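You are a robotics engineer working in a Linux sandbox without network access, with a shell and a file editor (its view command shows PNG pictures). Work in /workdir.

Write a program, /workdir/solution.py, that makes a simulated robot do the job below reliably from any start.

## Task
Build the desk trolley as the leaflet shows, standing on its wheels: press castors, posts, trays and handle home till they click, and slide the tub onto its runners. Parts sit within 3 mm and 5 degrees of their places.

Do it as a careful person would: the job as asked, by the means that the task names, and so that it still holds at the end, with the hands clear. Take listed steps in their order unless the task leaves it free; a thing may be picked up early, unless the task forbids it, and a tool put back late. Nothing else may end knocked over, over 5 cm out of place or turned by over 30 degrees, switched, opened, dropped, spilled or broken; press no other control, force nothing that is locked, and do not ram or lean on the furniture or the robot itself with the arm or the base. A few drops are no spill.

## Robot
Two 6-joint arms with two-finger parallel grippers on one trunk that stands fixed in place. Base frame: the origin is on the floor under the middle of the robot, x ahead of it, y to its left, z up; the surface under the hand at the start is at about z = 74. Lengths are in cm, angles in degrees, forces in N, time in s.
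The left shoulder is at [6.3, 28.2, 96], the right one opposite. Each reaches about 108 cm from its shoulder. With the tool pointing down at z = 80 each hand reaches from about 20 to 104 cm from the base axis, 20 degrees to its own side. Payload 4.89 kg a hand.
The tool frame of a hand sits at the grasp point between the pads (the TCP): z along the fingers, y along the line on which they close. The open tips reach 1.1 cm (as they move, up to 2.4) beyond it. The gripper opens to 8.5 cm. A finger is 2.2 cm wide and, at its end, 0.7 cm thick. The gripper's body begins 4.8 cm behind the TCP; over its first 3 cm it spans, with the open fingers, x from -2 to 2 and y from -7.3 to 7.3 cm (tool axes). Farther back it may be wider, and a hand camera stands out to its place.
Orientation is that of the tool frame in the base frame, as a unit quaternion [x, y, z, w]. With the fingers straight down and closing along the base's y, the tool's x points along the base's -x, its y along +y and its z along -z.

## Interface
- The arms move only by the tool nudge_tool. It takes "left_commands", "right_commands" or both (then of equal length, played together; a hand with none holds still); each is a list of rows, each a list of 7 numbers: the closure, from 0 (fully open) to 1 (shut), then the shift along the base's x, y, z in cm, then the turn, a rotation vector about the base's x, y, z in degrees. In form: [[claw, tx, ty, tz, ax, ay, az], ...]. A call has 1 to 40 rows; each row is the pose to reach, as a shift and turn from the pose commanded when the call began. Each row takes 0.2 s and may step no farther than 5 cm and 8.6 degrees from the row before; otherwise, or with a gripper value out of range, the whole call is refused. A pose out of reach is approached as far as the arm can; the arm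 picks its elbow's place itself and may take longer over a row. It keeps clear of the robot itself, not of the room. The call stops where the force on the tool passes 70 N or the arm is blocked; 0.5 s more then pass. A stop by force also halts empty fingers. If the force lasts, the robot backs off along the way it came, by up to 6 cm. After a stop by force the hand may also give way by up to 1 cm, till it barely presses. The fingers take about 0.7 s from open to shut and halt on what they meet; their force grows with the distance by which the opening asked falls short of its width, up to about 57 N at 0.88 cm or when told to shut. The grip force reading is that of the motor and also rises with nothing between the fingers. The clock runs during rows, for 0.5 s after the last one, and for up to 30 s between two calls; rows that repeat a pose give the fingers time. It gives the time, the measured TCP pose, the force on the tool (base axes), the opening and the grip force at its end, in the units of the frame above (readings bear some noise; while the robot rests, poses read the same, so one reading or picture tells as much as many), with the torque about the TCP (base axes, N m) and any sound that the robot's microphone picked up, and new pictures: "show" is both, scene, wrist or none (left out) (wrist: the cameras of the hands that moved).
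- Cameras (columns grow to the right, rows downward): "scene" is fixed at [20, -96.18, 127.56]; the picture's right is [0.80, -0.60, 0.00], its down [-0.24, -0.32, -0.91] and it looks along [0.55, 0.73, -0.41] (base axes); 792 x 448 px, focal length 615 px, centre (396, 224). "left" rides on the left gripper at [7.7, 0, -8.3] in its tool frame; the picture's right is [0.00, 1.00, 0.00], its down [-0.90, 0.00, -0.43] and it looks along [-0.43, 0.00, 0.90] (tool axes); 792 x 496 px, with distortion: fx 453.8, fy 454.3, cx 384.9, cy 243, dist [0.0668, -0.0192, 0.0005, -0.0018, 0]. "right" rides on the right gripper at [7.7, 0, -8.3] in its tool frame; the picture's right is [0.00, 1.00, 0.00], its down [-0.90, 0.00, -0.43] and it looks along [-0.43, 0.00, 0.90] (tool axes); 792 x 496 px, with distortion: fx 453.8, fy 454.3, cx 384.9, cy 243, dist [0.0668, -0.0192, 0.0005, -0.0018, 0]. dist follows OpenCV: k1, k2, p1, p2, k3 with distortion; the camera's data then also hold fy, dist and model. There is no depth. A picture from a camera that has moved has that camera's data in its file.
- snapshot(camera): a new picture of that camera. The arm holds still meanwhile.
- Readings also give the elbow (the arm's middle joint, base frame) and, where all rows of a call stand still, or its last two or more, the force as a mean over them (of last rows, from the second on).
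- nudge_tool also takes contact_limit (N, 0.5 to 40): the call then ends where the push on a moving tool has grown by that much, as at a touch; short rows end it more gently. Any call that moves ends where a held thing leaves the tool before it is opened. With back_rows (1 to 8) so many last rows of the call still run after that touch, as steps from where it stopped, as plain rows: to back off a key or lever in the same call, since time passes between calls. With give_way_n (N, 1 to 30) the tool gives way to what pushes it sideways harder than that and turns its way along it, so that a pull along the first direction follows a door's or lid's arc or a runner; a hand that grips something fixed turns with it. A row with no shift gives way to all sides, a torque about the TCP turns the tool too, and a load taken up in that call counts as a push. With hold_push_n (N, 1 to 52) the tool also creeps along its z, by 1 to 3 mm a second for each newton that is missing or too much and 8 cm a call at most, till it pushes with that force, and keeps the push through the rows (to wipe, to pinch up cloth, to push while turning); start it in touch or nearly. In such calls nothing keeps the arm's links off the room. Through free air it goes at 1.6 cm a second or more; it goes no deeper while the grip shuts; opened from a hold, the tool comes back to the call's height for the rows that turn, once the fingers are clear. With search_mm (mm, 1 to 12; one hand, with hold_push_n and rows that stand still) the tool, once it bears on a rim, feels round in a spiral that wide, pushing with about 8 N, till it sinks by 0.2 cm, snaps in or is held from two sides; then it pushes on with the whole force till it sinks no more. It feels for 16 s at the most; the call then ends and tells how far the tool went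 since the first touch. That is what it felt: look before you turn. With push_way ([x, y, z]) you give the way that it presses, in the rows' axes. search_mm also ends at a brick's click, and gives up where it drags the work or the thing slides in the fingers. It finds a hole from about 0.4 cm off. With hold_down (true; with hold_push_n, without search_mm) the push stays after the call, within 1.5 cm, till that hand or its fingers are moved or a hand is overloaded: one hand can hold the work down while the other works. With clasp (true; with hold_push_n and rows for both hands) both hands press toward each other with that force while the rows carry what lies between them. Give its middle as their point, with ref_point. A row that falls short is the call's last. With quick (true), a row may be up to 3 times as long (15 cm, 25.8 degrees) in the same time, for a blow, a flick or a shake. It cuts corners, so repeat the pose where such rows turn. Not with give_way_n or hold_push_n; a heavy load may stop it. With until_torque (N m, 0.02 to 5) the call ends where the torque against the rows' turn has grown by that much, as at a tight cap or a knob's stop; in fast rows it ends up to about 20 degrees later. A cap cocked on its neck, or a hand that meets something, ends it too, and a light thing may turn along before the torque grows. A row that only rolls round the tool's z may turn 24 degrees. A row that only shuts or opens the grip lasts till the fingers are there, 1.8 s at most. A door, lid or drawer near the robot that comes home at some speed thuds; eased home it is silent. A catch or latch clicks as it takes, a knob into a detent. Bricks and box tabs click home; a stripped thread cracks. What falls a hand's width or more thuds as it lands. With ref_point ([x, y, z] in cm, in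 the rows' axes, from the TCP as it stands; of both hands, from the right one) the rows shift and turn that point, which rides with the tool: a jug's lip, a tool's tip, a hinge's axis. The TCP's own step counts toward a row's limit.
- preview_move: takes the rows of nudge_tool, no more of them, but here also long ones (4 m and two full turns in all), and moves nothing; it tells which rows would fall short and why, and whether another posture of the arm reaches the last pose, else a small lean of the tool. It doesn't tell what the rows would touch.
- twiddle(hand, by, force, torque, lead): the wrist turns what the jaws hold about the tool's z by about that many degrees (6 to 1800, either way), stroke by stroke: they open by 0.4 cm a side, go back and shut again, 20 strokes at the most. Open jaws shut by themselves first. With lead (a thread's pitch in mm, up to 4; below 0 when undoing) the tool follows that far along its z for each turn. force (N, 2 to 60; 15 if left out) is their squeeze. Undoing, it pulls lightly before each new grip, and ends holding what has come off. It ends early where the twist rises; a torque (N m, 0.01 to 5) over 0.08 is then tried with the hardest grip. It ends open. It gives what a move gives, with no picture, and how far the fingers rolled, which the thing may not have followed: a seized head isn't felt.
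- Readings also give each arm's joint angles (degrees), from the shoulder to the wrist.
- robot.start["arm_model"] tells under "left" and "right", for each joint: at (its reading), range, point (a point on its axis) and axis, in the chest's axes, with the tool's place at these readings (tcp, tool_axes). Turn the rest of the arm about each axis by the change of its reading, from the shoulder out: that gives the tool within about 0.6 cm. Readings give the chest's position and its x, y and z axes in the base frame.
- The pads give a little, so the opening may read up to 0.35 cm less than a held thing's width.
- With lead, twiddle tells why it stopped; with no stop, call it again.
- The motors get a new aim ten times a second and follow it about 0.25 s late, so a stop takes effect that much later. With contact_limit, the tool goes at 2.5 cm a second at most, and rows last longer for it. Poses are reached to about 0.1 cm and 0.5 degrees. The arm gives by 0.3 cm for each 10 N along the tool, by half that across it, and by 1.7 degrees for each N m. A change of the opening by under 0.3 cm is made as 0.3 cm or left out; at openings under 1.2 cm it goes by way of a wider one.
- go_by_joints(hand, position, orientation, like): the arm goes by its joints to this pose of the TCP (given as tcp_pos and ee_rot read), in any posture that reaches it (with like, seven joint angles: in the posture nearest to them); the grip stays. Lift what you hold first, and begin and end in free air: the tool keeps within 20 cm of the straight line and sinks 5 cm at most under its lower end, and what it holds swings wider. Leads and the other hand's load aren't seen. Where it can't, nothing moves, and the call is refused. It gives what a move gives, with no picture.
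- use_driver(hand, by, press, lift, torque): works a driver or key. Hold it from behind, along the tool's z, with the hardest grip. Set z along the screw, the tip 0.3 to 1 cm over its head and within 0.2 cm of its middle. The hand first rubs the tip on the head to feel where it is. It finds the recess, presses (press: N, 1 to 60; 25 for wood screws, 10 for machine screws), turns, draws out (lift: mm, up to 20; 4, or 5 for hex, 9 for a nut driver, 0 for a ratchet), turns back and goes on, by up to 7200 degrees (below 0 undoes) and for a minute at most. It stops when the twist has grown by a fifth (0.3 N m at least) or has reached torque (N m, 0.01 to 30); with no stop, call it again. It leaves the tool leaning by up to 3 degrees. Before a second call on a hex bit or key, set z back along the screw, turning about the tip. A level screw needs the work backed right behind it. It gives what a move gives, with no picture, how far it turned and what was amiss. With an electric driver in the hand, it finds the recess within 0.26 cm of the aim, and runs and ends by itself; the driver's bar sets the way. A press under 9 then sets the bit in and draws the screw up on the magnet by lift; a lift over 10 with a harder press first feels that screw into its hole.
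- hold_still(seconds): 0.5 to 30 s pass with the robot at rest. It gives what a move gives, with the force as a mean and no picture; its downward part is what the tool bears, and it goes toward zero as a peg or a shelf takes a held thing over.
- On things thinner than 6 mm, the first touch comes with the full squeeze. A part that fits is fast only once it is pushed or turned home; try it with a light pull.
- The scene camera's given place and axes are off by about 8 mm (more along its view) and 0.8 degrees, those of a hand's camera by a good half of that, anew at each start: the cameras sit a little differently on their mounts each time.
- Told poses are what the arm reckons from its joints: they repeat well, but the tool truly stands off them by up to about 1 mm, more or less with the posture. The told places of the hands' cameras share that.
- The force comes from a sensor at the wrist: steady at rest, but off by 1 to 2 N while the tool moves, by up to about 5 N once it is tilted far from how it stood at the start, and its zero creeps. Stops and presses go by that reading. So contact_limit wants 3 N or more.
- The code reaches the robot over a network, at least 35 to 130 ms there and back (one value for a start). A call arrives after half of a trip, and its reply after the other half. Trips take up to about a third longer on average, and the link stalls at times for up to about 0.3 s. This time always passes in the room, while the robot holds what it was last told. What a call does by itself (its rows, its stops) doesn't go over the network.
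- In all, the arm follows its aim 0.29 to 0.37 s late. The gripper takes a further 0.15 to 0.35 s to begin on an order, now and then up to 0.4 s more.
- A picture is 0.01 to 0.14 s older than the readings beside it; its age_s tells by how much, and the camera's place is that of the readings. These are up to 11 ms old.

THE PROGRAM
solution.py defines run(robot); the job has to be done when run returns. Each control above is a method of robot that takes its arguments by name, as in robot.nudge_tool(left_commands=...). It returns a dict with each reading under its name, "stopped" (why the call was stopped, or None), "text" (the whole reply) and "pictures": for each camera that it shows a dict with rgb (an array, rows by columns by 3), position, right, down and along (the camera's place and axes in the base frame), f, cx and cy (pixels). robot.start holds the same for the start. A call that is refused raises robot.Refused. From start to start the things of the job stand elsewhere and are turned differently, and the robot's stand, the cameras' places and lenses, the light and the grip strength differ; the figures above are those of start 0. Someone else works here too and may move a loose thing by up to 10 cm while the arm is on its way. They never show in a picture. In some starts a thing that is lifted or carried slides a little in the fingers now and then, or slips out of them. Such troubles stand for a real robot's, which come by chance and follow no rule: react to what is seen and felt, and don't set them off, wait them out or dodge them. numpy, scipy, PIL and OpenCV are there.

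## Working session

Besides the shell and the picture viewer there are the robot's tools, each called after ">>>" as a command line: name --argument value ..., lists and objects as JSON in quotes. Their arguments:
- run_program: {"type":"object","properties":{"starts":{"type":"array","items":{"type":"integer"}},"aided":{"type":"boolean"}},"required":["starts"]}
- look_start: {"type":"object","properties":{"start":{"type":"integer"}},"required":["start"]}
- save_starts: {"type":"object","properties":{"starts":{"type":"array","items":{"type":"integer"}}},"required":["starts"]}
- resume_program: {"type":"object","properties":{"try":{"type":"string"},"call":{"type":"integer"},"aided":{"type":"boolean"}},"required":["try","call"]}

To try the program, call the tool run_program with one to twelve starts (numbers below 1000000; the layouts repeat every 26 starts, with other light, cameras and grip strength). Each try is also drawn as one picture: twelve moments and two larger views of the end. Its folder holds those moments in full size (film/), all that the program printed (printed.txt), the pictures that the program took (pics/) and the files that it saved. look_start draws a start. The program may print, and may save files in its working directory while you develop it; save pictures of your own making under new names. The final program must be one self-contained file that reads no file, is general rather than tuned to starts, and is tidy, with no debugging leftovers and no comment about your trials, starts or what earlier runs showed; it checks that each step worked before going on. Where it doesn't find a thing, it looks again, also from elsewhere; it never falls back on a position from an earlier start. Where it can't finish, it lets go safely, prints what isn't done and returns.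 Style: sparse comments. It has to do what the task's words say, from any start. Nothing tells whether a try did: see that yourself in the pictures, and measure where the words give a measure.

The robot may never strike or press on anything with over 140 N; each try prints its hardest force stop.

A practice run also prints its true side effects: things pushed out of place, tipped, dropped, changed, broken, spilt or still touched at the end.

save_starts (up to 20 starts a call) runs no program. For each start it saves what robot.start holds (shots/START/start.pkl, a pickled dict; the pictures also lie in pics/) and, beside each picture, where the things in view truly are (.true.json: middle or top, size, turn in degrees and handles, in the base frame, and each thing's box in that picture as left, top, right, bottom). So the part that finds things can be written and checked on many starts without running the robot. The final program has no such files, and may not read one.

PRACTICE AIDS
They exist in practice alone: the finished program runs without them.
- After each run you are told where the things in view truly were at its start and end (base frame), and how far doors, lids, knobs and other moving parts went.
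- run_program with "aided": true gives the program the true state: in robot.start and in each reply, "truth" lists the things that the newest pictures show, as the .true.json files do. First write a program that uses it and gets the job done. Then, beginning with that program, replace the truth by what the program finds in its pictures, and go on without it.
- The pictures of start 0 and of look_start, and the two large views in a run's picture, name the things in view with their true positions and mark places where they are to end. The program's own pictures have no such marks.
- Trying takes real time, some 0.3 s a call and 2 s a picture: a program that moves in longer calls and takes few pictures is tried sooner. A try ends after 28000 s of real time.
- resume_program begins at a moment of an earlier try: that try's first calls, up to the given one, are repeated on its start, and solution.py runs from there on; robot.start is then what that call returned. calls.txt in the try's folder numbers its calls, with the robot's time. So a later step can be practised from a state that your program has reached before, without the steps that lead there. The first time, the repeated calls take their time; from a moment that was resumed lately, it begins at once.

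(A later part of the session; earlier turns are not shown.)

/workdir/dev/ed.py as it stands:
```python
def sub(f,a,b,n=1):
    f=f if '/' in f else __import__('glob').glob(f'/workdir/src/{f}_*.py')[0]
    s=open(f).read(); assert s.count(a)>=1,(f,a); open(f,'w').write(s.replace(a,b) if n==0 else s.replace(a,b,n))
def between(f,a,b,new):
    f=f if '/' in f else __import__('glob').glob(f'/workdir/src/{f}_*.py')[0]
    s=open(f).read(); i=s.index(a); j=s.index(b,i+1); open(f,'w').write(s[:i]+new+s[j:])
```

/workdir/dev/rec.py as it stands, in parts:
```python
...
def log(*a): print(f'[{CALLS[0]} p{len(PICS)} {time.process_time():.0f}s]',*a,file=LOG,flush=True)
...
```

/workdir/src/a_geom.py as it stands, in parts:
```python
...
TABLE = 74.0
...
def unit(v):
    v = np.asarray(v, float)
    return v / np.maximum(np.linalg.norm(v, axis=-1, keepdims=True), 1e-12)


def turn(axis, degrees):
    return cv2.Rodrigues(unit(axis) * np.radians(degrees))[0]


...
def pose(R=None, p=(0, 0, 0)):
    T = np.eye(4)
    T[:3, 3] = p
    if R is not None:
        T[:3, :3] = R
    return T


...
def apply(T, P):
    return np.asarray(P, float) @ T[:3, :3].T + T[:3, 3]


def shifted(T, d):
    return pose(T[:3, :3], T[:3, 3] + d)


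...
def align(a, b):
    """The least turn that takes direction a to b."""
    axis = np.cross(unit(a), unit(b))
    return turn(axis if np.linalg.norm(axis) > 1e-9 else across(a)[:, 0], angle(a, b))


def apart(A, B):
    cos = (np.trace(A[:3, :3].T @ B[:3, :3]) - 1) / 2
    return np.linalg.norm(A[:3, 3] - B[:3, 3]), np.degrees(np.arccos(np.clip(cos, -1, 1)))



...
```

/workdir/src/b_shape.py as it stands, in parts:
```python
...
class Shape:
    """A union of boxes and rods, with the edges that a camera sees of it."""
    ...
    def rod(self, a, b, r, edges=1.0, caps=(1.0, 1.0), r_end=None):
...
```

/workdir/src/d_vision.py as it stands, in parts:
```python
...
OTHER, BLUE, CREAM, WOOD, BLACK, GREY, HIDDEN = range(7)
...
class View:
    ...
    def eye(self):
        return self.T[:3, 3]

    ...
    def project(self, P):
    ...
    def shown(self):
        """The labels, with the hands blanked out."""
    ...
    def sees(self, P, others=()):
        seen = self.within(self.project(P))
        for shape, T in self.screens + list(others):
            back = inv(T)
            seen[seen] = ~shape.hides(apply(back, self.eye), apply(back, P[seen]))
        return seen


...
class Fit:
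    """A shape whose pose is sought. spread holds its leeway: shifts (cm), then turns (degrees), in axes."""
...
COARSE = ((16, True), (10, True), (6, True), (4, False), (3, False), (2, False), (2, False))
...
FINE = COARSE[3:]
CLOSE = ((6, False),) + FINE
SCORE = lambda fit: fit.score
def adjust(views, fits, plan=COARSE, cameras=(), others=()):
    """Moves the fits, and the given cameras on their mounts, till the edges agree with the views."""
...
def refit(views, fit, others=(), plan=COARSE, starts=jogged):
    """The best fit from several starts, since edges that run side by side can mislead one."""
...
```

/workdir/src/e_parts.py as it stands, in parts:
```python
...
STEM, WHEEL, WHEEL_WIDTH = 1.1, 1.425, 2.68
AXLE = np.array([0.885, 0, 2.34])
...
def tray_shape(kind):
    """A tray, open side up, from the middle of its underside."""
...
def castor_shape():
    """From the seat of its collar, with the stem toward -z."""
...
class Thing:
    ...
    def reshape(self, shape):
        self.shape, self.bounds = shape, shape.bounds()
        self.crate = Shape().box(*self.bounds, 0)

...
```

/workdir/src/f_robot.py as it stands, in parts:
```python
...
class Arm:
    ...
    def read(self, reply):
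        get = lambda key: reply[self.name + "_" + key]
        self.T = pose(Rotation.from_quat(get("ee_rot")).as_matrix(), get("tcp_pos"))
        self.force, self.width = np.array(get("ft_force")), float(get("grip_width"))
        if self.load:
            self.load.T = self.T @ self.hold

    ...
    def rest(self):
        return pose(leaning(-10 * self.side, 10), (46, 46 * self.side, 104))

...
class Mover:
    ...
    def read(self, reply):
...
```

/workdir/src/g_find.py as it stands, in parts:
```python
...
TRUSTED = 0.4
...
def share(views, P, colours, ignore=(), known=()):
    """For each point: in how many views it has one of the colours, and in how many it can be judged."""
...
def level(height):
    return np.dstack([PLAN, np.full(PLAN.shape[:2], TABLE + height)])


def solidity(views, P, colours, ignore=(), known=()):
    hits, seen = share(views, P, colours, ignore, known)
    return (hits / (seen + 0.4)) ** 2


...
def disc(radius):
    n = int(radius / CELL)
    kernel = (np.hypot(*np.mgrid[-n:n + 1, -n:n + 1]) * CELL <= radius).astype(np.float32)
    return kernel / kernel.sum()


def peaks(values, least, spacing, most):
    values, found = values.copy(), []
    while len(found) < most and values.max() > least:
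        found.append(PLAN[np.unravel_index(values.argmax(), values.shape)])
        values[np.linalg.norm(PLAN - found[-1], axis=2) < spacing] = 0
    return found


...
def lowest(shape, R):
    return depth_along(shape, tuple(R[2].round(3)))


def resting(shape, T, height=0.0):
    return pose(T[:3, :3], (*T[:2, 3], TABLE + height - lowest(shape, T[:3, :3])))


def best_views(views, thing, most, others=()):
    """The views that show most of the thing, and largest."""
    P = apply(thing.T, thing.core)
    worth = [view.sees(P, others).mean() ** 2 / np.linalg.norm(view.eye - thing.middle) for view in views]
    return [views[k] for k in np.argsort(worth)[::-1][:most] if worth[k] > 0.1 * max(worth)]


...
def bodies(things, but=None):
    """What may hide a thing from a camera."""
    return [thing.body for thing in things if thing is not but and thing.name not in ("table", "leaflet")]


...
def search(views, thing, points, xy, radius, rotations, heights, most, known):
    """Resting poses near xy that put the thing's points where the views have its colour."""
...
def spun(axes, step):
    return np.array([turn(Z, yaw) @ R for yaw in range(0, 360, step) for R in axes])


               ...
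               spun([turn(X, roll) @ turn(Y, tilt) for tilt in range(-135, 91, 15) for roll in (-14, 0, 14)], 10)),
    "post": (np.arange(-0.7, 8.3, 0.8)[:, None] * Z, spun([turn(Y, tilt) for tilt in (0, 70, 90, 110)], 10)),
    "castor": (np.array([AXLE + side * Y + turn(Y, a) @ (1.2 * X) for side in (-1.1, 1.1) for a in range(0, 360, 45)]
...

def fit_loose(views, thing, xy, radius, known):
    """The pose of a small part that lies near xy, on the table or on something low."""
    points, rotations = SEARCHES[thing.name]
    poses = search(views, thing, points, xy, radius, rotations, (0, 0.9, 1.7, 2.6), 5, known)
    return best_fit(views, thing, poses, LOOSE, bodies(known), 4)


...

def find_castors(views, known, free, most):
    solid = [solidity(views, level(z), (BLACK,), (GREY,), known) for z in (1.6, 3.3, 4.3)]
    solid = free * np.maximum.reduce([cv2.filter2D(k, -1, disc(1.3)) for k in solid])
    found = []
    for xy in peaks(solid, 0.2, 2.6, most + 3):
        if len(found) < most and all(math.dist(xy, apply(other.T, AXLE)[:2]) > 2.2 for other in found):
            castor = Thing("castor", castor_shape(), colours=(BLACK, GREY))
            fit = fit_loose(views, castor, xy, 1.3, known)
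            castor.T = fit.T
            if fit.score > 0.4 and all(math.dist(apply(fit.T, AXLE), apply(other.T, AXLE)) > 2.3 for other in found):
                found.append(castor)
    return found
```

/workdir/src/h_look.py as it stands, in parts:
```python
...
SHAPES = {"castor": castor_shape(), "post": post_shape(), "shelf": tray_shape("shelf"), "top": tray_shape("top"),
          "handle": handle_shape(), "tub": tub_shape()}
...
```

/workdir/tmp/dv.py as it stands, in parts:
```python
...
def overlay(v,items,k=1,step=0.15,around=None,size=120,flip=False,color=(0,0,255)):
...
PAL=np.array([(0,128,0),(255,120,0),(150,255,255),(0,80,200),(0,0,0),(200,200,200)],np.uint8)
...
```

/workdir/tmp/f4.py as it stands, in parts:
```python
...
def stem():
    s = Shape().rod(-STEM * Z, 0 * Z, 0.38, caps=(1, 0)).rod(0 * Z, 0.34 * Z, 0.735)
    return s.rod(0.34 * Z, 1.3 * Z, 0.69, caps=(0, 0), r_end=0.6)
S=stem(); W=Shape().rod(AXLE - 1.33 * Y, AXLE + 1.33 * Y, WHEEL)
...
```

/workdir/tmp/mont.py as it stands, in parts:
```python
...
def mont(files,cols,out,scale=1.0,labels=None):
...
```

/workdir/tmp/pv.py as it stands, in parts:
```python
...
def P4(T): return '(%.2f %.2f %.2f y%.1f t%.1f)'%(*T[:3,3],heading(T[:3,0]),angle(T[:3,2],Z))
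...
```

View /workdir/tmp/a.png

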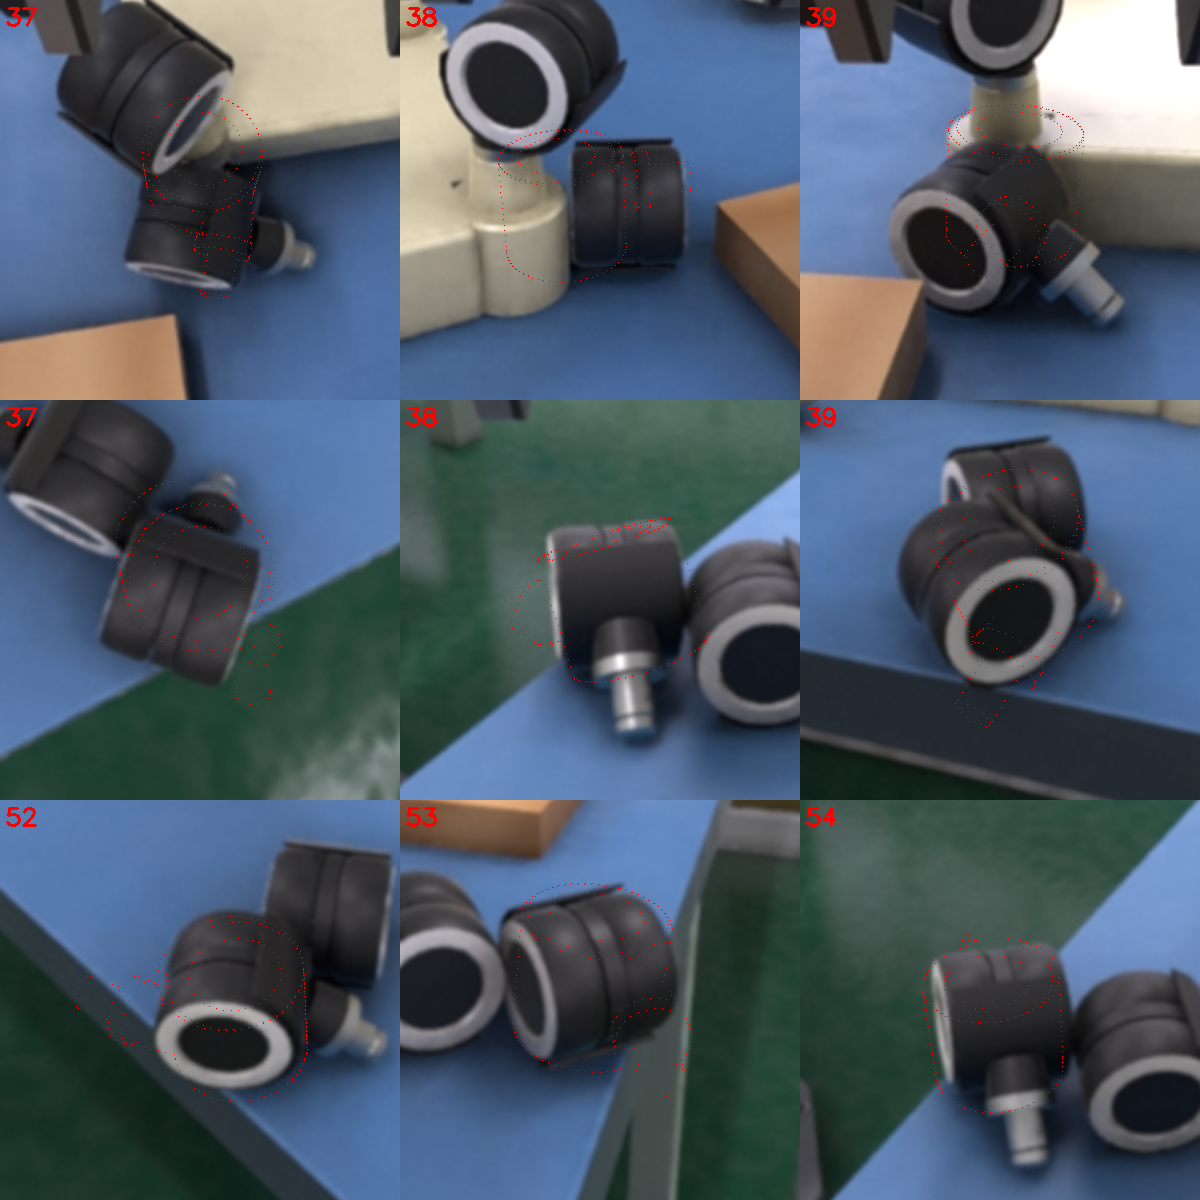

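```bash
cd /workdir && PYTHONPATH=dev python3 - <<'E'
from ed import *
between('g','''    "post": (np.arange(-0.7''','''def fit_loose''','''    "post": (np.arange(-0.7, 8.3, 0.8)[:, None] * Z, spun([turn(Y, tilt) for tilt in (0, 70, 90, 110)], 10))}


''')
s=open('src/g_find.py').read()
i=s.index('def find_castors')
s=s[:i]+'''DARK, LIGHT, STEEL = range(3)
AGREEMENT = np.array([[-0.5, -1.0, -0.7, -1.0, 1.0, 0.0, 0.0],
                      [0.3, -0.7, 0.5, 0.0, -1.0, 1.0, 0.0],
                      [0.7, -0.6, 0.4, 0.0, -1.0, 1.0, 0.0]], np.float32)


def castor_skin():
    """Points on a castor, with their normals (none on the stem), colours and weights."""
    rows = [(z * Z, 0 * Z, STEEL, 2.0) for z in (-0.9, -0.6, -0.3, 0.15)] + [(z * Z, 0 * Z, DARK, 2.0) for z in (0.6, 0.9)]
    for side, k in itertools.product((Y, -Y), range(12)):
        out = turn(Y, 30 * k) @ X
        rows += [(AXLE + 1.33 * side + 1.19 * out, side, LIGHT, 1.5), (AXLE + side + 1.45 * out, out, DARK, 1.0)]
        rows += [(AXLE + 1.33 * side + 0.65 * out, side, DARK, 1.0)] * (k % 2)
    return [np.array(column) for column in zip(*rows)]


SKIN = castor_skin()
CASTOR_RESTS = [resting(castor_shape(), pose(R, -R @ AXLE)) for R in
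                spun([turn(Y, tilt) for tilt in (52.3, 0, -85)] + [turn(X, tilt) for tilt in (-90, -66, 66, 90)], 10)]


def castor_likeness(views, poses, shifts, others):
    """For each pose at each shift: how well a castor's dark and light parts agree with the views."""
    points, normals, kinds, weights = SKIN
    R = poses[:, :3, :3].transpose(0, 2, 1)
    P, N, axles = points @ R + poses[:, None, :3, 3], normals @ R, AXLE @ R + poses[:, :3, 3]
    centres = axles.mean(0) + shifts
    total, count = np.zeros((len(poses), len(shifts))), np.full(len(shifts), 0.5)
    for view in views:
        toward = unit(view.eye - axles.mean(0))
        out = P - axles[:, None]
        clear = (out @ toward > 0) | (np.linalg.norm(np.cross(out, toward), axis=2) > 1.8)
        facing = (weights * np.where(normals.any(1), np.clip(1.3 * N @ toward - 0.2, 0, 1), clear)).astype(np.float32)
        seen = np.nonzero(view.sees(centres + 1.5 * toward, others))[0]
        worth = np.pad(AGREEMENT[:, view.shown()], ((0, 0), (200, 200), (200, 200)))
        strides = np.array([1, worth.shape[2]])
        spread = view.project(P.reshape(-1, 3)).reshape(P.shape[:2] + (2,)) - view.project(axles.mean(0)[None])
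        cells = np.rint(spread.clip(-199, 199)).astype(int) @ strides + kinds * worth[0].size
        at = np.rint(view.project(centres[seen] ) + 200).astype(int).clip(200, view.size + 199) @ strides
        for k, (cell, weight) in enumerate(zip(cells, facing)):
            total[k, seen] += weight[weight > 0] @ worth.ravel()[cell[weight > 0, None] + at]
        count[seen] += 1
    return total / count / 25


def fit_castor(views, xy, radius, others, taken=()):
    """The castor that lies near xy and clear of those taken, on the table or on something low."""
    castor = Thing("castor", castor_shape(), shifted(CASTOR_RESTS[0], (*xy, 0)), (BLACK, GREY))
    views = best_views(views, castor, 5, others) or best_views(views, castor, 5)
    steps = np.arange(-radius, radius + 0.1, 0.25)
    shifts = np.array(list(itertools.product(steps, steps, (0, 0.5, 1.6, 2.6))))
    centres = shifts + (*xy, TABLE + 1.6)
    hits, _ = share(views, centres, (BLACK, GREY))
    free = hits >= max(0.6 * hits.max(), 1)
    for other in taken:
        free &= np.linalg.norm(centres - apply(other.T, AXLE), axis=1) > 2.4
    if not free.any():
        return None
    poses = np.array([shifted(T, (*xy, 0)) for T in CASTOR_RESTS])
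    scores, shifts = castor_likeness(views, poses, shifts[free], others), shifts[free]
    chosen = []
    for k in np.argsort(-scores.max(1))[:80]:
        if len(chosen) < 5 and all(apart(poses[k], other)[1] > 25 for other in chosen):
            chosen.append(shifted(poses[k], shifts[scores[k].argmax()]))
    fits = [adjust(views, [Fit(castor.shape, T, [0.3, 0.3, 0.15, 5, 5, 6], pivot=AXLE)], FINE, others=others) for T in chosen]
    for fit in fits:
        fit.likeness = castor_likeness(views, fit.T[None], np.zeros((1, 3)), others)[0, 0]
    return max(fits, key=lambda fit: fit.score + fit.likeness)


def find_castors(views, known, free, most):
    solid = [solidity(views, level(z), (BLACK,), (GREY,), known) for z in (1.6, 3.3, 4.3)]
    solid = free * np.maximum.reduce([cv2.filter2D(k, -1, disc(1.3)) for k in solid])
    taken = [thing for thing in known if thing.name == "castor"]
    found = []
    for xy in peaks(solid, 0.2, 2.6, most + 4):
        if len(found) < most and all(math.dist(xy, apply(other.T, AXLE)[:2]) > 1.6 for other in found):
            fit = fit_castor(views, xy, 1.75, bodies(known + found), taken + found)
            if fit and fit.score > TRUSTED and fit.likeness > 0.3:
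                found.append(Thing("castor", castor_shape(), fit.T, (BLACK, GREY)))
    return found
'''
open('src/g_find.py','w').write(s)
sub('e','''    s = Shape().rod(-STEM * Z, 0 * Z, 0.38, caps=(1, 0)).rod(0 * Z, 0.34 * Z, 0.735)
    s.rod(0.34 * Z, 1.3 * Z, 0.69, caps=(0, 0), r_end=0.6)''','''    s = Shape().rod(-STEM * Z, 0 * Z, 0.38, 3, (1, 0)).rod(0 * Z, 0.34 * Z, 0.735, 2)
    s.rod(0.34 * Z, 1.3 * Z, 0.69, 3, (0, 0), r_end=0.6)''')
E
cd tmp; cat > c1.py <<'E'
"""castor inspect benchmark"""
from pv import *
import re,time
def cases(pat):
    for f in sorted(glob.glob(f'/workdir/runs/{pat}/log.txt')):
        run=f.split('/')[-2]
        for l in open(f):
            m=re.search(r'(inspect -> castor\(.*?\)|!! inspect the castor).* pics \[(.*?)\] scores \[(.*?)\]',l)
            if m: yield run,sorted(int(k) for k in m[2].split(',')),m[1],m[3]
if __name__=='__main__':
  for run,ns,old,sc in cases(sys.argv[1]):
    vs=[view(run,n) for n in ns]; d=vs[0].d
    if not d['fits']: continue
    T=d['fits'][-1][1]; c=apply(T,AXLE)
    oth=[(SHAPES.get(n,tray_shape('base')),S) for n,S in d['things'] if n in('base','tub','top','shelf','handle')]
    t=time.process_time(); f=fit_castor(vs,c[:2],2.5,oth); t=time.process_time()-t
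    print(run[4:],ns[0],old[11:],sc,'|',P4(f.T),'%.2f %.2f'%(f.score,f.likeness),'%.1fs'%t,'DIFF' if apart(f.T,T)[1]>8 else '')
E
OMP_NUM_THREADS=1 python3 c1.py '047*'
```

```text
start21 25 castor(68.61 -19.74 75.04 y93.5 t52.2) 0.75 | (68.61 -19.74 75.03 y93.3 t52.2) 0.75 0.73 0.7s 
start21 31 castor(97.73 -14.12 75.09 y-37.4 t51.7) 0.73 | (97.69 -14.09 75.04 y-32.7 t51.9) 0.76 0.71 0.7s 
start21 37 castor(87.85 -39.84 75.04 y-132.8 t51.4) 0.77 | (87.88 -40.20 74.70 y55.6 t85.1) 0.52 0.44 0.7s DIFF
start21 43 castor(83.71 -43.50 74.85 y-27.2 t88.5) 0.7 | (83.69 -43.46 74.76 y-46.3 t86.2) 0.65 0.55 0.8s 
start21 71 the castor 0.29 | (71.02 -11.94 74.94 y133.0 t67.1) 0.59 0.83 0.7s DIFF
start21 86 castor(71.35 -11.96 74.88 y142.6 t64.9) 0.79 | (71.19 -12.05 74.94 y133.4 t66.5) 0.46 0.97 0.8s DIFF
start25 25 castor(97.06 -31.31 74.99 y-28.1 t52.7) 0.76 | (97.07 -31.31 74.98 y-28.3 t52.5) 0.76 0.80 0.7s 
start25 31 castor(98.66 -11.41 74.99 y-14.6 t52.4) 0.79 | (98.70 -11.34 74.96 y-16.0 t51.8) 0.63 0.72 0.8s 
start25 37 the castor 0.28 | (67.15 -24.53 74.95 y128.8 t51.4) 0.63 0.51 0.8s DIFF
start25 52 the castor 0.27 | (67.09 -24.47 75.01 y131.4 t53.2) 0.74 0.60 0.7s DIFF
start25 67 castor(67.10 -24.45 74.99 y132.3 t53.1) 0.73 | (67.10 -24.45 74.99 y132.1 t53.1) 0.72 0.60 0.8s 
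start25 73 castor(70.83 -20.99 75.00 y-140.2 t52.2) 0.81 | (70.75 -21.07 74.68 y42.0 t85.8) 0.63 0.52 0.7s DIFF
start4 26 castor(58.63 4.63 74.94 y-105.7 t50.9) 0.73 | (58.78 4.75 75.08 y-109.4 t54.4) 0.60 0.57 0.8s 
start4 32 castor(76.11 -18.32 74.96 y53.5 t52.1) 0.81 | (76.10 -18.32 74.95 y53.7 t52.0) 0.80 0.73 0.7s 
start4 38 castor(57.90 -4.59 74.96 y153.4 t52.9) 0.39 | (58.05 -4.69 74.96 y148.3 t52.5) 0.59 0.43 0.8s 
start4 44 castor(91.80 -7.22 74.94 y38.8 t51.7) 0.77 | (91.80 -7.23 74.94 y38.6 t51.8) 0.77 0.90 0.7s 
start4 73 castor(60.04 6.60 74.89 y-90.1 t64.6) 0.75 | (60.23 6.05 74.86 y118.4 t66.0) 0.52 0.57 0.7s DIFF
start5 26 castor(80.70 -24.71 74.97 y39.4 t52.2) 0.79 | (80.70 -24.71 74.97 y39.4 t52.2) 0.78 0.61 0.6s 
start5 32 castor(70.90 3.71 74.94 y-146.8 t52.5) 0.77 | (71.23 3.82 74.89 y-148.7 t52.0) 0.56 0.40 0.7s 
start5 38 castor(68.53 -2.57 74.97 y162.9 t51.7) 0.75 | (68.71 -2.73 74.94 y160.2 t52.8) 0.54 0.50 0.7s 
start5 44 castor(95.62 -14.12 74.97 y-11.9 t52.2) 0.81 | (95.62 -14.12 74.97 y-11.7 t52.2) 0.82 0.74 0.8s 
start8 25 castor(89.63 -37.39 75.01 y-84.4 t50.7) 0.73 | (89.50 -37.23 74.91 y-81.2 t50.7) 0.52 0.48 0.7s 
start8 31 castor(68.24 -28.61 75.00 y-9.3 t51.1) 0.58 | (68.37 -28.55 74.66 y-179.5 t84.3) 0.59 0.42 0.7s DIFF
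start8 37 the castor 0.3 | (82.88 -34.69 75.04 y155.0 t53.9) 0.55 0.48 0.7s DIFF
start8 52 castor(82.91 -34.62 75.06 y156.5 t51.4) 0.72 | (82.91 -34.62 75.05 y157.6 t52.5) 0.73 0.49 0.8s 
start8 57 castor(82.97 -34.70 75.13 y156.9 t54.1) 0.72 | (82.96 -34.66 74.99 y157.4 t51.4) 0.71 0.60 0.8s 
start8 63 castor(75.99 -55.37 75.15 y-147.5 t54.9) 0.33 | (75.73 -55.74 74.67 y20.4 t84.8) 0.51 0.34 0.8s DIFF
start9 26 castor(65.12 -7.91 75.02 y84.0 t52.6) 0.77 | (65.12 -7.91 75.01 y84.2 t52.5) 0.76 0.76 0.8s 
start9 32 castor(56.73 -26.38 74.99 y110.8 t52.3) 0.75 | (56.70 -26.59 74.97 y113.6 t53.0) 0.57 0.39 0.8s 
start9 38 the castor 0.23 | (61.61 -23.62 75.64 y-97.3 t3.1) 0.48 0.30 0.7s DIFF
start9 53 castor(61.36 -22.68 77.43 y-79.5 t54.4) 0.42 | (61.46 -23.71 75.65 y-90.3 t3.2) 0.71 0.33 0.7s DIFF
start9 69 castor(86.50 -22.36 75.38 y-124.3 t89.9) 0.77 | (86.29 -22.51 75.38 y19.9 t89.9) 0.69 0.80 0.7s DIFF
start9 73 castor(90.67 -17.57 75.41 y-154.5 t89.9) 0.82 | (90.45 -17.59 75.41 y-149.6 t89.9) 0.66 0.91 0.8s 
start9 79 the castor 0.26 | (61.77 -22.50 76.36 y95.5 t84.5) 0.41 0.24 0.8s DIFF
start9 94 castor(61.55 -22.33 77.31 y-89.9 t55.6) 0.53 | (61.24 -23.38 75.61 y-89.7 t4.7) 0.31 0.29 0.8s DIFF
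start9 110 castor(61.55 -22.28 77.39 y-91.5 t56.3) 0.48 | (61.52 -23.83 75.61 y-90.8 t0.3) 0.66 0.43 0.8s DIFF
start9 126 castor(61.52 -22.29 77.38 y-90.0 t57.3) 0.55 | (61.58 -23.48 75.61 y-89.9 t1.0) 0.32 0.28 0.8s DIFF
start9 142 castor(61.54 -22.28 77.76 y-90.3 t65.6) 0.55 | (61.53 -23.84 75.60 y-90.6 t1.2) 0.71 0.43 0.8s DIFF
start9 158 castor(61.25 -22.74 77.16 y-87.1 t47.3) 0.35 | (61.60 -24.16 75.57 y-88.7 t2.2) 0.48 0.29 0.8s DIFF
```

```bash
cd /workdir/tmp && cat > c2.py <<'E'
from pv import *
ims=[]
for run,ns in (('047_start21',(37,38,39)),('047_start8',(63,64,65)),('047_start9',(126,127,128)),('047_start4',(73,74,75))):
    for lab in (0,1):
      for n in ns:
        v=view(run,n); c=apply(v.d['fits'][-1][1],AXLE)
        if lab: v.image=PAL[v.label][...,::-1].astype(np.float32)/1.15
        ims.append(overlay(v,[],2,0.15,c,130,flip=True))
mont(ims,6,'a.png',1)
E
python3 c2.py
```

```text
(no output)
```

View /workdir/tmp/a.png

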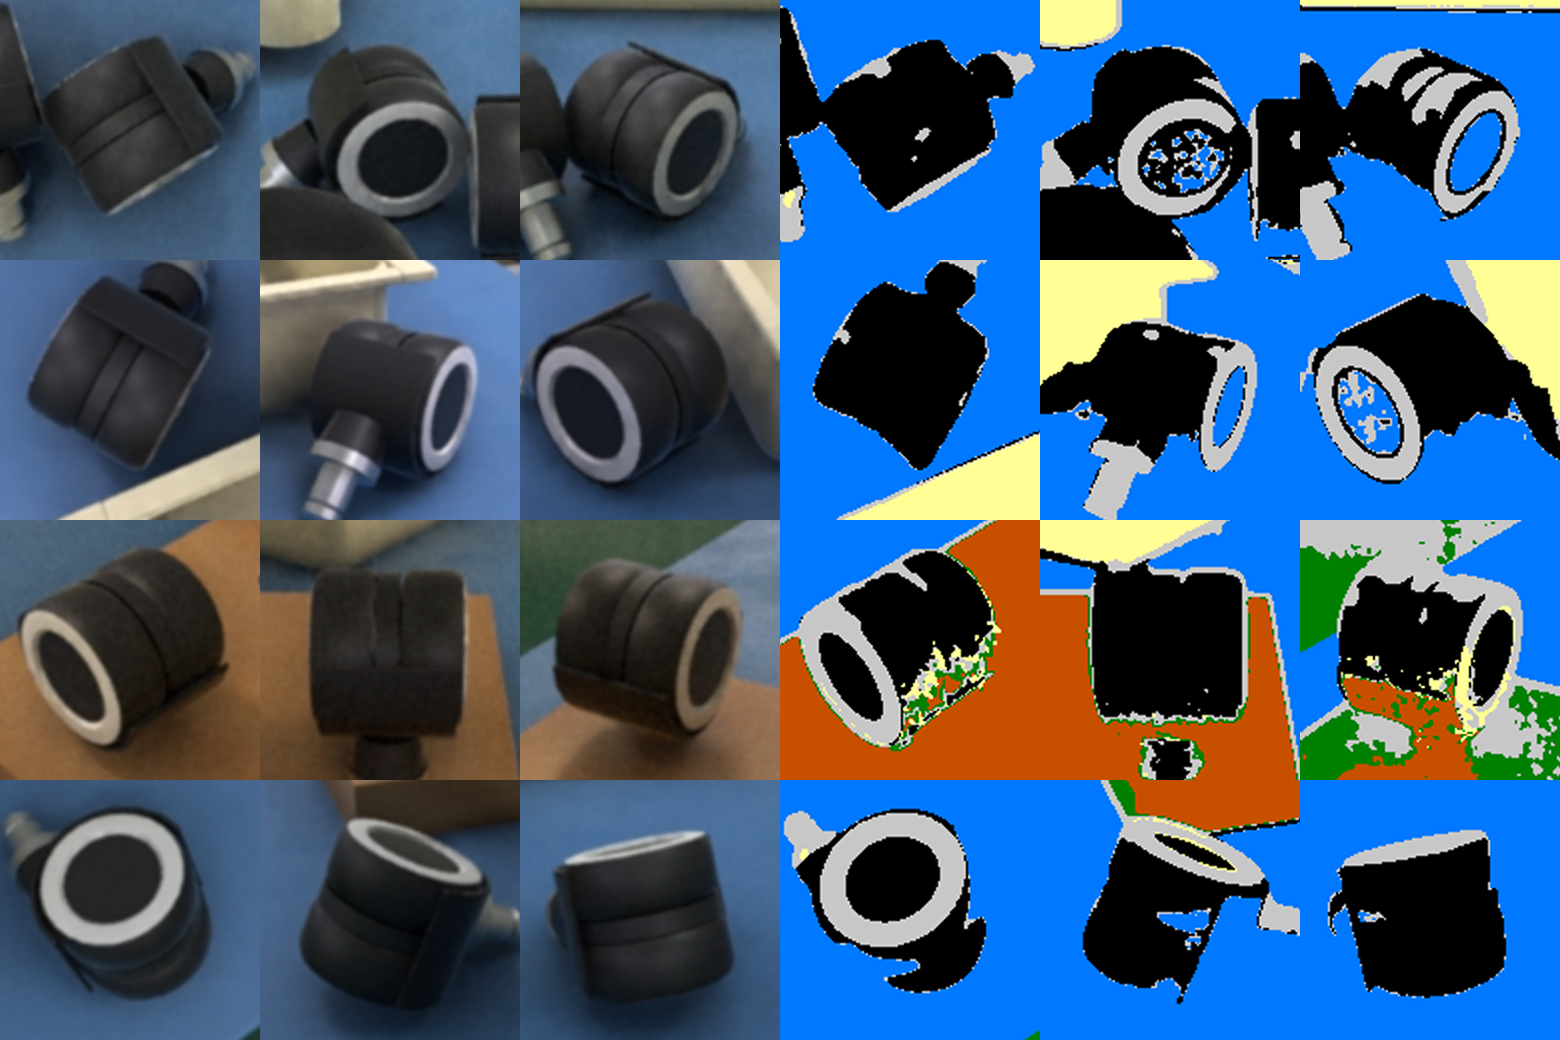

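```bash
cd /workdir && PYTHONPATH=dev python3 - <<'E'
from ed import *
between('g','''    fits = [adjust(views, [Fit(castor.shape, T, [0.3''','''def find_castors''','''    fit = castor.fit([0.4, 0.4, 0.2, 6, 6, 8], pivot=AXLE)
    tried = lambda T, plan: adjust(views, [fit.at(T)], plan, others=others)
    best = max((tried(T, plan) for T in chosen for plan in (COARSE[2:], CLOSE)), key=SCORE)
    rivals = sorted((tried(T, FINE[:1]) for T in sharing_wheel(best.T)), key=SCORE)[-3:]
    best = max([best] + [tried(rival.T, FINE) for rival in rivals], key=SCORE)
    best = refit(views, best, others, COARSE[2:])
    best.likeness = castor_likeness(views, best.T[None], np.zeros((1, 3)), others)[0, 0]
    return best


def sharing_wheel(T):
    """The ways in which a castor can rest with its wheel just so."""
    found = []
    for R in (rest[:3, :3] for rest in CASTOR_RESTS):
        along = R[:, 1] @ T[:3, 1]
        if abs(along) > 0.985:
            R = align(R[:, 1], np.sign(along) * T[:3, 1]) @ R
            if all(apart(pose(R), other)[1] > 7 for other in found):
                found.append(pose(R, apply(T, AXLE) - R @ AXLE))
    return found


''')
sub('g','''AGREEMENT = np.array([[-0.5, -1.0, -0.7, -1.0, 1.0, 0.0, 0.0],''','''AGREEMENT = np.array([[-0.5, -1.0, -0.7, -1.0, 1.0, -0.3, 0.0],''')
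sub('g','''        rows += [(AXLE + 1.33 * side + 0.65 * out, side, DARK, 1.0)] * (k % 2)
''','')
E
cd tmp;  OMP_NUM_THREADS=1 python3 c1.py '047*'
```

```text
start21 25 castor(68.61 -19.74 75.04 y93.5 t52.2) 0.75 | (68.61 -19.74 75.03 y93.5 t52.1) 0.75 0.69 2.1s 
start21 31 castor(97.73 -14.12 75.09 y-37.4 t51.7) 0.73 | (97.71 -14.10 75.06 y-33.0 t52.1) 0.78 0.79 2.0s 
start21 37 castor(87.85 -39.84 75.04 y-132.8 t51.4) 0.77 | (87.84 -39.84 75.12 y-132.5 t52.9) 0.73 0.46 2.1s 
start21 43 castor(83.71 -43.50 74.85 y-27.2 t88.5) 0.7 | (83.78 -43.53 75.01 y123.6 t50.9) 0.74 0.43 2.1s DIFF
start21 71 the castor 0.29 | (71.34 -11.96 74.91 y142.4 t64.5) 0.76 0.74 2.1s DIFF
start21 86 castor(71.35 -11.96 74.88 y142.6 t64.9) 0.79 | (71.33 -11.96 74.89 y142.6 t65.2) 0.78 0.87 2.2s 
start25 25 castor(97.06 -31.31 74.99 y-28.1 t52.7) 0.76 | (97.07 -31.31 74.98 y-28.3 t52.5) 0.76 0.80 2.0s 
start25 31 castor(98.66 -11.41 74.99 y-14.6 t52.4) 0.79 | (98.66 -11.42 74.99 y-14.6 t52.3) 0.78 0.81 2.2s 
start25 37 the castor 0.28 | (67.11 -24.47 75.00 y128.8 t51.7) 0.70 0.48 2.3s DIFF
start25 52 the castor 0.27 | (67.10 -24.48 75.02 y131.7 t53.6) 0.73 0.53 2.1s DIFF
start25 67 castor(67.10 -24.45 74.99 y132.3 t53.1) 0.73 | (67.10 -24.46 74.99 y132.2 t53.1) 0.72 0.52 2.3s 
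start25 73 castor(70.83 -20.99 75.00 y-140.2 t52.2) 0.81 | (70.83 -20.99 74.99 y-140.2 t52.1) 0.80 0.66 1.8s 
start4 26 castor(58.63 4.63 74.94 y-105.7 t50.9) 0.73 | (58.67 4.66 74.98 y-105.7 t51.5) 0.74 0.61 1.9s 
start4 32 castor(76.11 -18.32 74.96 y53.5 t52.1) 0.81 | (76.10 -18.32 74.95 y53.7 t52.1) 0.80 0.74 1.5s 
start4 38 castor(57.90 -4.59 74.96 y153.4 t52.9) 0.39 | (56.78 -3.96 73.34 y150.7 t2.5) 0.71 0.30 2.0s DIFF
start4 44 castor(91.80 -7.22 74.94 y38.8 t51.7) 0.77 | (91.80 -7.22 74.94 y38.7 t51.8) 0.77 0.90 1.8s 
start4 73 castor(60.04 6.60 74.89 y-90.1 t64.6) 0.75 | (60.04 6.60 74.89 y-90.1 t64.6) 0.74 0.44 2.1s 
start5 26 castor(80.70 -24.71 74.97 y39.4 t52.2) 0.79 | (80.70 -24.71 74.97 y39.3 t52.2) 0.79 0.64 1.6s 
start5 32 castor(70.90 3.71 74.94 y-146.8 t52.5) 0.77 | (70.91 3.70 74.95 y-147.1 t52.7) 0.76 0.35 1.9s 
start5 38 castor(68.53 -2.57 74.97 y162.9 t51.7) 0.75 | (68.53 -2.57 74.97 y163.0 t51.7) 0.74 0.52 1.5s 
start5 44 castor(95.62 -14.12 74.97 y-11.9 t52.2) 0.81 | (95.62 -14.12 74.97 y-12.1 t52.2) 0.82 0.76 1.5s 
start8 25 castor(89.63 -37.39 75.01 y-84.4 t50.7) 0.73 | (89.62 -37.38 74.99 y-81.5 t50.4) 0.73 0.51 1.8s 
start8 31 castor(68.24 -28.61 75.00 y-9.3 t51.1) 0.58 | (68.23 -28.61 74.99 y-8.9 t51.3) 0.69 0.68 1.8s 
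start8 37 the castor 0.3 | (82.90 -34.57 75.02 y159.0 t52.2) 0.76 0.48 1.9s DIFF
start8 52 castor(82.91 -34.62 75.06 y156.5 t51.4) 0.72 | (82.92 -34.63 75.06 y157.3 t51.8) 0.74 0.45 1.9s 
start8 57 castor(82.97 -34.70 75.13 y156.9 t54.1) 0.72 | (82.95 -34.69 75.07 y157.0 t52.9) 0.72 0.53 2.2s 
start8 63 castor(75.99 -55.37 75.15 y-147.5 t54.9) 0.33 | (75.95 -55.49 75.10 y-144.2 t51.9) 0.76 0.57 2.2s 
start9 26 castor(65.12 -7.91 75.02 y84.0 t52.6) 0.77 | (65.13 -7.91 75.02 y83.7 t52.5) 0.77 0.68 2.3s 
start9 32 castor(56.73 -26.38 74.99 y110.8 t52.3) 0.75 | (56.74 -26.38 74.99 y110.8 t52.3) 0.75 0.32 2.2s 
start9 38 the castor 0.23 | (61.45 -23.71 75.66 y-90.2 t3.6) 0.70 0.29 1.9s DIFF
start9 53 castor(61.36 -22.68 77.43 y-79.5 t54.4) 0.42 | (61.50 -23.82 75.60 y-89.8 t1.3) 0.76 0.30 1.7s DIFF
start9 69 castor(86.50 -22.36 75.38 y-124.3 t89.9) 0.77 | (87.04 -26.74 75.38 y138.6 t90.0) 0.80 0.35 2.8s DIFF
start9 73 castor(90.67 -17.57 75.41 y-154.5 t89.9) 0.82 | (90.66 -17.57 75.41 y-154.3 t89.9) 0.81 0.74 2.9s 
start9 79 the castor 0.26 | (61.37 -25.66 75.17 y87.0 t1.9) 0.48 0.11 1.8s DIFF
start9 94 castor(61.55 -22.33 77.31 y-89.9 t55.6) 0.53 | (60.82 -24.24 76.12 y-87.9 t3.9) 0.36 0.14 1.5s DIFF
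start9 110 castor(61.55 -22.28 77.39 y-91.5 t56.3) 0.48 | (61.56 -23.69 75.65 y-90.5 t4.6) 0.70 0.38 1.8s DIFF
start9 126 castor(61.52 -22.29 77.38 y-90.0 t57.3) 0.55 | (61.52 -23.78 75.60 y-90.3 t1.9) 0.70 0.33 1.6s DIFF
start9 142 castor(61.54 -22.28 77.76 y-90.3 t65.6) 0.55 | (61.54 -23.66 75.68 y-90.6 t5.6) 0.72 0.36 1.7s DIFF
start9 158 castor(61.25 -22.74 77.16 y-87.1 t47.3) 0.35 | (61.49 -23.90 75.56 y-90.1 t0.9) 0.75 0.33 1.8s DIFF
```

```bash
cd /workdir && PYTHONPATH=dev python3 - <<'E'
from ed import *
s=open('src/g_find.py').read()
i=s.index('SKIN = castor_skin()'); j=s.index('def find_castors')
s=s[:i]+'''SKIN = castor_skin()
CASTOR_RESTS = spun([turn(Y, tilt) for tilt in (52.3, 0, -85)] + [turn(X, tilt) for tilt in (-90, -66, 66, 90)], 10)


def castor_at(R, centre):
    return pose(R, centre - R @ AXLE)


def castor_likeness(views, rotations, centres, others):
    """For each rotation at each wheel centre: how well a castor's dark and light parts agree with the views."""
    points, normals, kinds, weights = SKIN
    out, N = (k @ rotations.transpose(0, 2, 1) for k in (points - AXLE, normals))
    middle = centres.mean(0, keepdims=True)
    total, count = np.zeros((len(rotations), len(centres))), np.full(len(centres), 0.5)
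    for view in views:
        toward = unit(view.eye - middle[0])
        clear = (out @ toward > 0) | (np.linalg.norm(np.cross(out, toward), axis=2) > 1.8)
        facing = (weights * np.where(normals.any(1), np.clip(1.3 * N @ toward - 0.2, 0, 1), clear)).astype(np.float32)
        seen = np.nonzero(view.sees(centres + 1.5 * toward, others))[0]
        worth = np.pad(AGREEMENT[:, view.shown()], ((0, 0), (200, 200), (200, 200)))
        pixels = lambda uv: np.rint(uv).astype(int) @ (1, worth.shape[2])
        offsets = pixels((view.project(middle + out.reshape(-1, 3)) - view.project(middle)).clip(-199, 199))
        at = pixels(view.project(centres[seen]).clip(0, view.size - 1) + 200)
        for k, (offset, weight) in enumerate(zip(offsets.reshape(facing.shape) + kinds * worth[0].size, facing)):
            total[k, seen] += weight[weight > 0] @ worth.ravel()[offset[weight > 0, None] + at]
        count[seen] += 1
    heights = np.array([R[2] @ AXLE - lowest(castor_shape(), R) for R in rotations])
    return total / count / 25 - 3 * np.maximum(TABLE + heights[:, None] - 0.2 - centres[:, 2], 0)


def sharing_wheel(T):
    """The ways in which a castor can rest with its wheel just so."""
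    found = []
    for R in CASTOR_RESTS:
        along = R[:, 1] @ T[:3, 1]
        if abs(along) > 0.985:
            rival = castor_at(align(R[:, 1], np.sign(along) * T[:3, 1]) @ R, apply(T, AXLE))
            if all(apart(rival, other)[1] > 7 for other in found):
                found.append(rival)
    return found


def fit_castor(views, xy, radius, others, taken=()):
    """The castor that lies or stands near xy, clear of those taken."""
    castor = Thing("castor", castor_shape(), castor_at(np.eye(3), np.array([*xy, TABLE + 2.5])), (BLACK, GREY))
    views = best_views(views, castor, 5, others)
    steps = np.arange(-radius, radius + 0.1, 0.25)
    centres = np.array(list(itertools.product(steps, steps, np.arange(1.35, 4.4, 0.3)))) + (*xy, TABLE)
    hits = sum(share(views, centres + 0.7 * way, castor.colours)[0] for way in (X, Y, Z, -X, -Y, -Z))
    for other in taken:
        hits[np.linalg.norm(centres - apply(other.T, AXLE), axis=1) < 2.4] = 0
    if not hits.any():
        return None
    centres = centres[np.argsort(-hits)[:min(800, (hits >= 0.7 * hits.max()).sum())]]
    scores, chosen = castor_likeness(views, CASTOR_RESTS, centres, others), []
    for k in np.argsort(-scores.max(1))[:80]:
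        T = castor_at(CASTOR_RESTS[k], centres[scores[k].argmax()])
        if len(chosen) < 5 and all(apart(T, other)[1] > 25 for other in chosen):
            chosen.append(T)
    fit = castor.fit([0.4, 0.4, 0.2, 6, 6, 8], pivot=AXLE)
    tried = lambda T, plan: adjust(views, [fit.at(T)], plan, others=others)
    merit = lambda fit: fit.score + 0.25 * castor_likeness(views, fit.T[None, :3, :3], apply(fit.T, [AXLE]), others).item()
    best = max((tried(T, plan) for T in chosen for plan in (COARSE[2:], CLOSE)), key=merit)
    rivals = sorted((tried(T, FINE[:1]) for T in sharing_wheel(best.T)), key=merit)[-3:]
    return refit(views, max([best] + [tried(rival.T, FINE) for rival in rivals], key=merit), others, COARSE[2:])


'''+s[j:]
s=s.replace(" and fit.likeness > 0.3","")
open('src/g_find.py','w').write(s)
E
cd tmp; sed -i "s/'%.2f %.2f'%(f.score,f.likeness)/'%.2f %.2f'%(f.score,castor_likeness(vs,f.T[None,:3,:3],apply(f.T,[AXLE]),oth).item())/" c1.py;  OMP_NUM_THREADS=1 python3 c1.py '047*' | awk '/DIFF/||/start9/'
```

```text
start21 43 castor(83.71 -43.50 74.85 y-27.2 t88.5) 0.7 | (83.78 -43.53 75.01 y123.6 t50.8) 0.74 0.43 3.2s DIFF
start21 71 the castor 0.29 | (71.34 -11.95 74.91 y142.4 t64.4) 0.76 0.74 3.3s DIFF
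start25 37 the castor 0.28 | (67.11 -24.47 75.00 y128.8 t51.7) 0.70 0.48 2.7s DIFF
start25 52 the castor 0.27 | (67.05 -24.48 75.06 y132.3 t50.6) 0.64 0.44 2.8s DIFF
start8 37 the castor 0.3 | (82.90 -34.57 75.02 y160.1 t52.1) 0.76 0.49 2.7s DIFF
start9 26 castor(65.12 -7.91 75.02 y84.0 t52.6) 0.77 | (65.14 -7.91 75.02 y83.3 t52.4) 0.77 0.68 2.6s 
start9 32 castor(56.73 -26.38 74.99 y110.8 t52.3) 0.75 | (56.74 -26.38 74.99 y110.8 t52.3) 0.75 0.32 2.5s 
start9 38 the castor 0.23 | (61.45 -23.71 75.66 y-90.2 t3.5) 0.70 0.29 2.7s DIFF
start9 53 castor(61.36 -22.68 77.43 y-79.5 t54.4) 0.42 | (61.50 -23.89 75.57 y-89.8 t0.6) 0.75 0.31 2.3s DIFF
start9 69 castor(86.50 -22.36 75.38 y-124.3 t89.9) 0.77 | (86.30 -26.31 75.38 y118.9 t90.0) 0.78 0.46 6.1s DIFF
start9 73 castor(90.67 -17.57 75.41 y-154.5 t89.9) 0.82 | (90.66 -17.57 75.41 y-154.3 t89.9) 0.81 0.74 6.5s 
start9 79 the castor 0.26 | (61.44 -23.80 75.64 y-90.1 t1.7) 0.69 0.24 2.8s DIFF
start9 94 castor(61.55 -22.33 77.31 y-89.9 t55.6) 0.53 | (61.54 -23.87 75.57 y-90.6 t0.4) 0.70 0.38 2.4s DIFF
start9 110 castor(61.55 -22.28 77.39 y-91.5 t56.3) 0.48 | (61.56 -23.69 75.65 y-90.5 t4.6) 0.70 0.38 2.7s DIFF
start9 126 castor(61.52 -22.29 77.38 y-90.0 t57.3) 0.55 | (61.52 -23.74 75.62 y-90.3 t2.8) 0.70 0.34 2.7s DIFF
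start9 142 castor(61.54 -22.28 77.76 y-90.3 t65.6) 0.55 | (61.53 -23.69 75.66 y-90.6 t4.7) 0.72 0.38 2.8s DIFF
start9 158 castor(61.25 -22.74 77.16 y-87.1 t47.3) 0.35 | (61.49 -23.90 75.56 y-90.1 t0.9) 0.75 0.33 2.7s DIFF
```

```bash
cd /workdir/tmp && cat > c3.py <<'E'
from pv import *
run=sys.argv[1]; ns=[int(x) for x in sys.argv[2:]]
vs=[view(run,n) for n in ns]; d=vs[0].d; T=d['fits'][-1][1]
oth=[(SHAPES.get(n,tray_shape('base')),S) for n,S in d['things'] if n in('base','tub','top','shelf','handle')]
f=fit_castor(vs,apply(T,AXLE)[:2],2.5,oth)
for S in (T,f.T):
    g=adjust(vs,[Fit(castor_shape(),S,[.1,.1,.1,1,1,1],pivot=AXLE)],FINE,others=oth); print(P4(g.T),g.score,castor_likeness(vs,S[None,:3,:3],apply(S,[AXLE]),oth))
mont([overlay(v,[(castor_shape(),S)],2,0.15,apply(T,AXLE),200,flip=True) for S in (T,f.T) for v in vs],len(vs),'a.png',1)
E
python3 c3.py 047_start9 69 70 71
```

```text
(86.50 -22.36 75.38 y-124.3 t89.9) 0.7581617392198986 [[0.648]]
(86.30 -26.31 75.38 y118.9 t90.0) 0.7818789373817083 [[0.464]]
```

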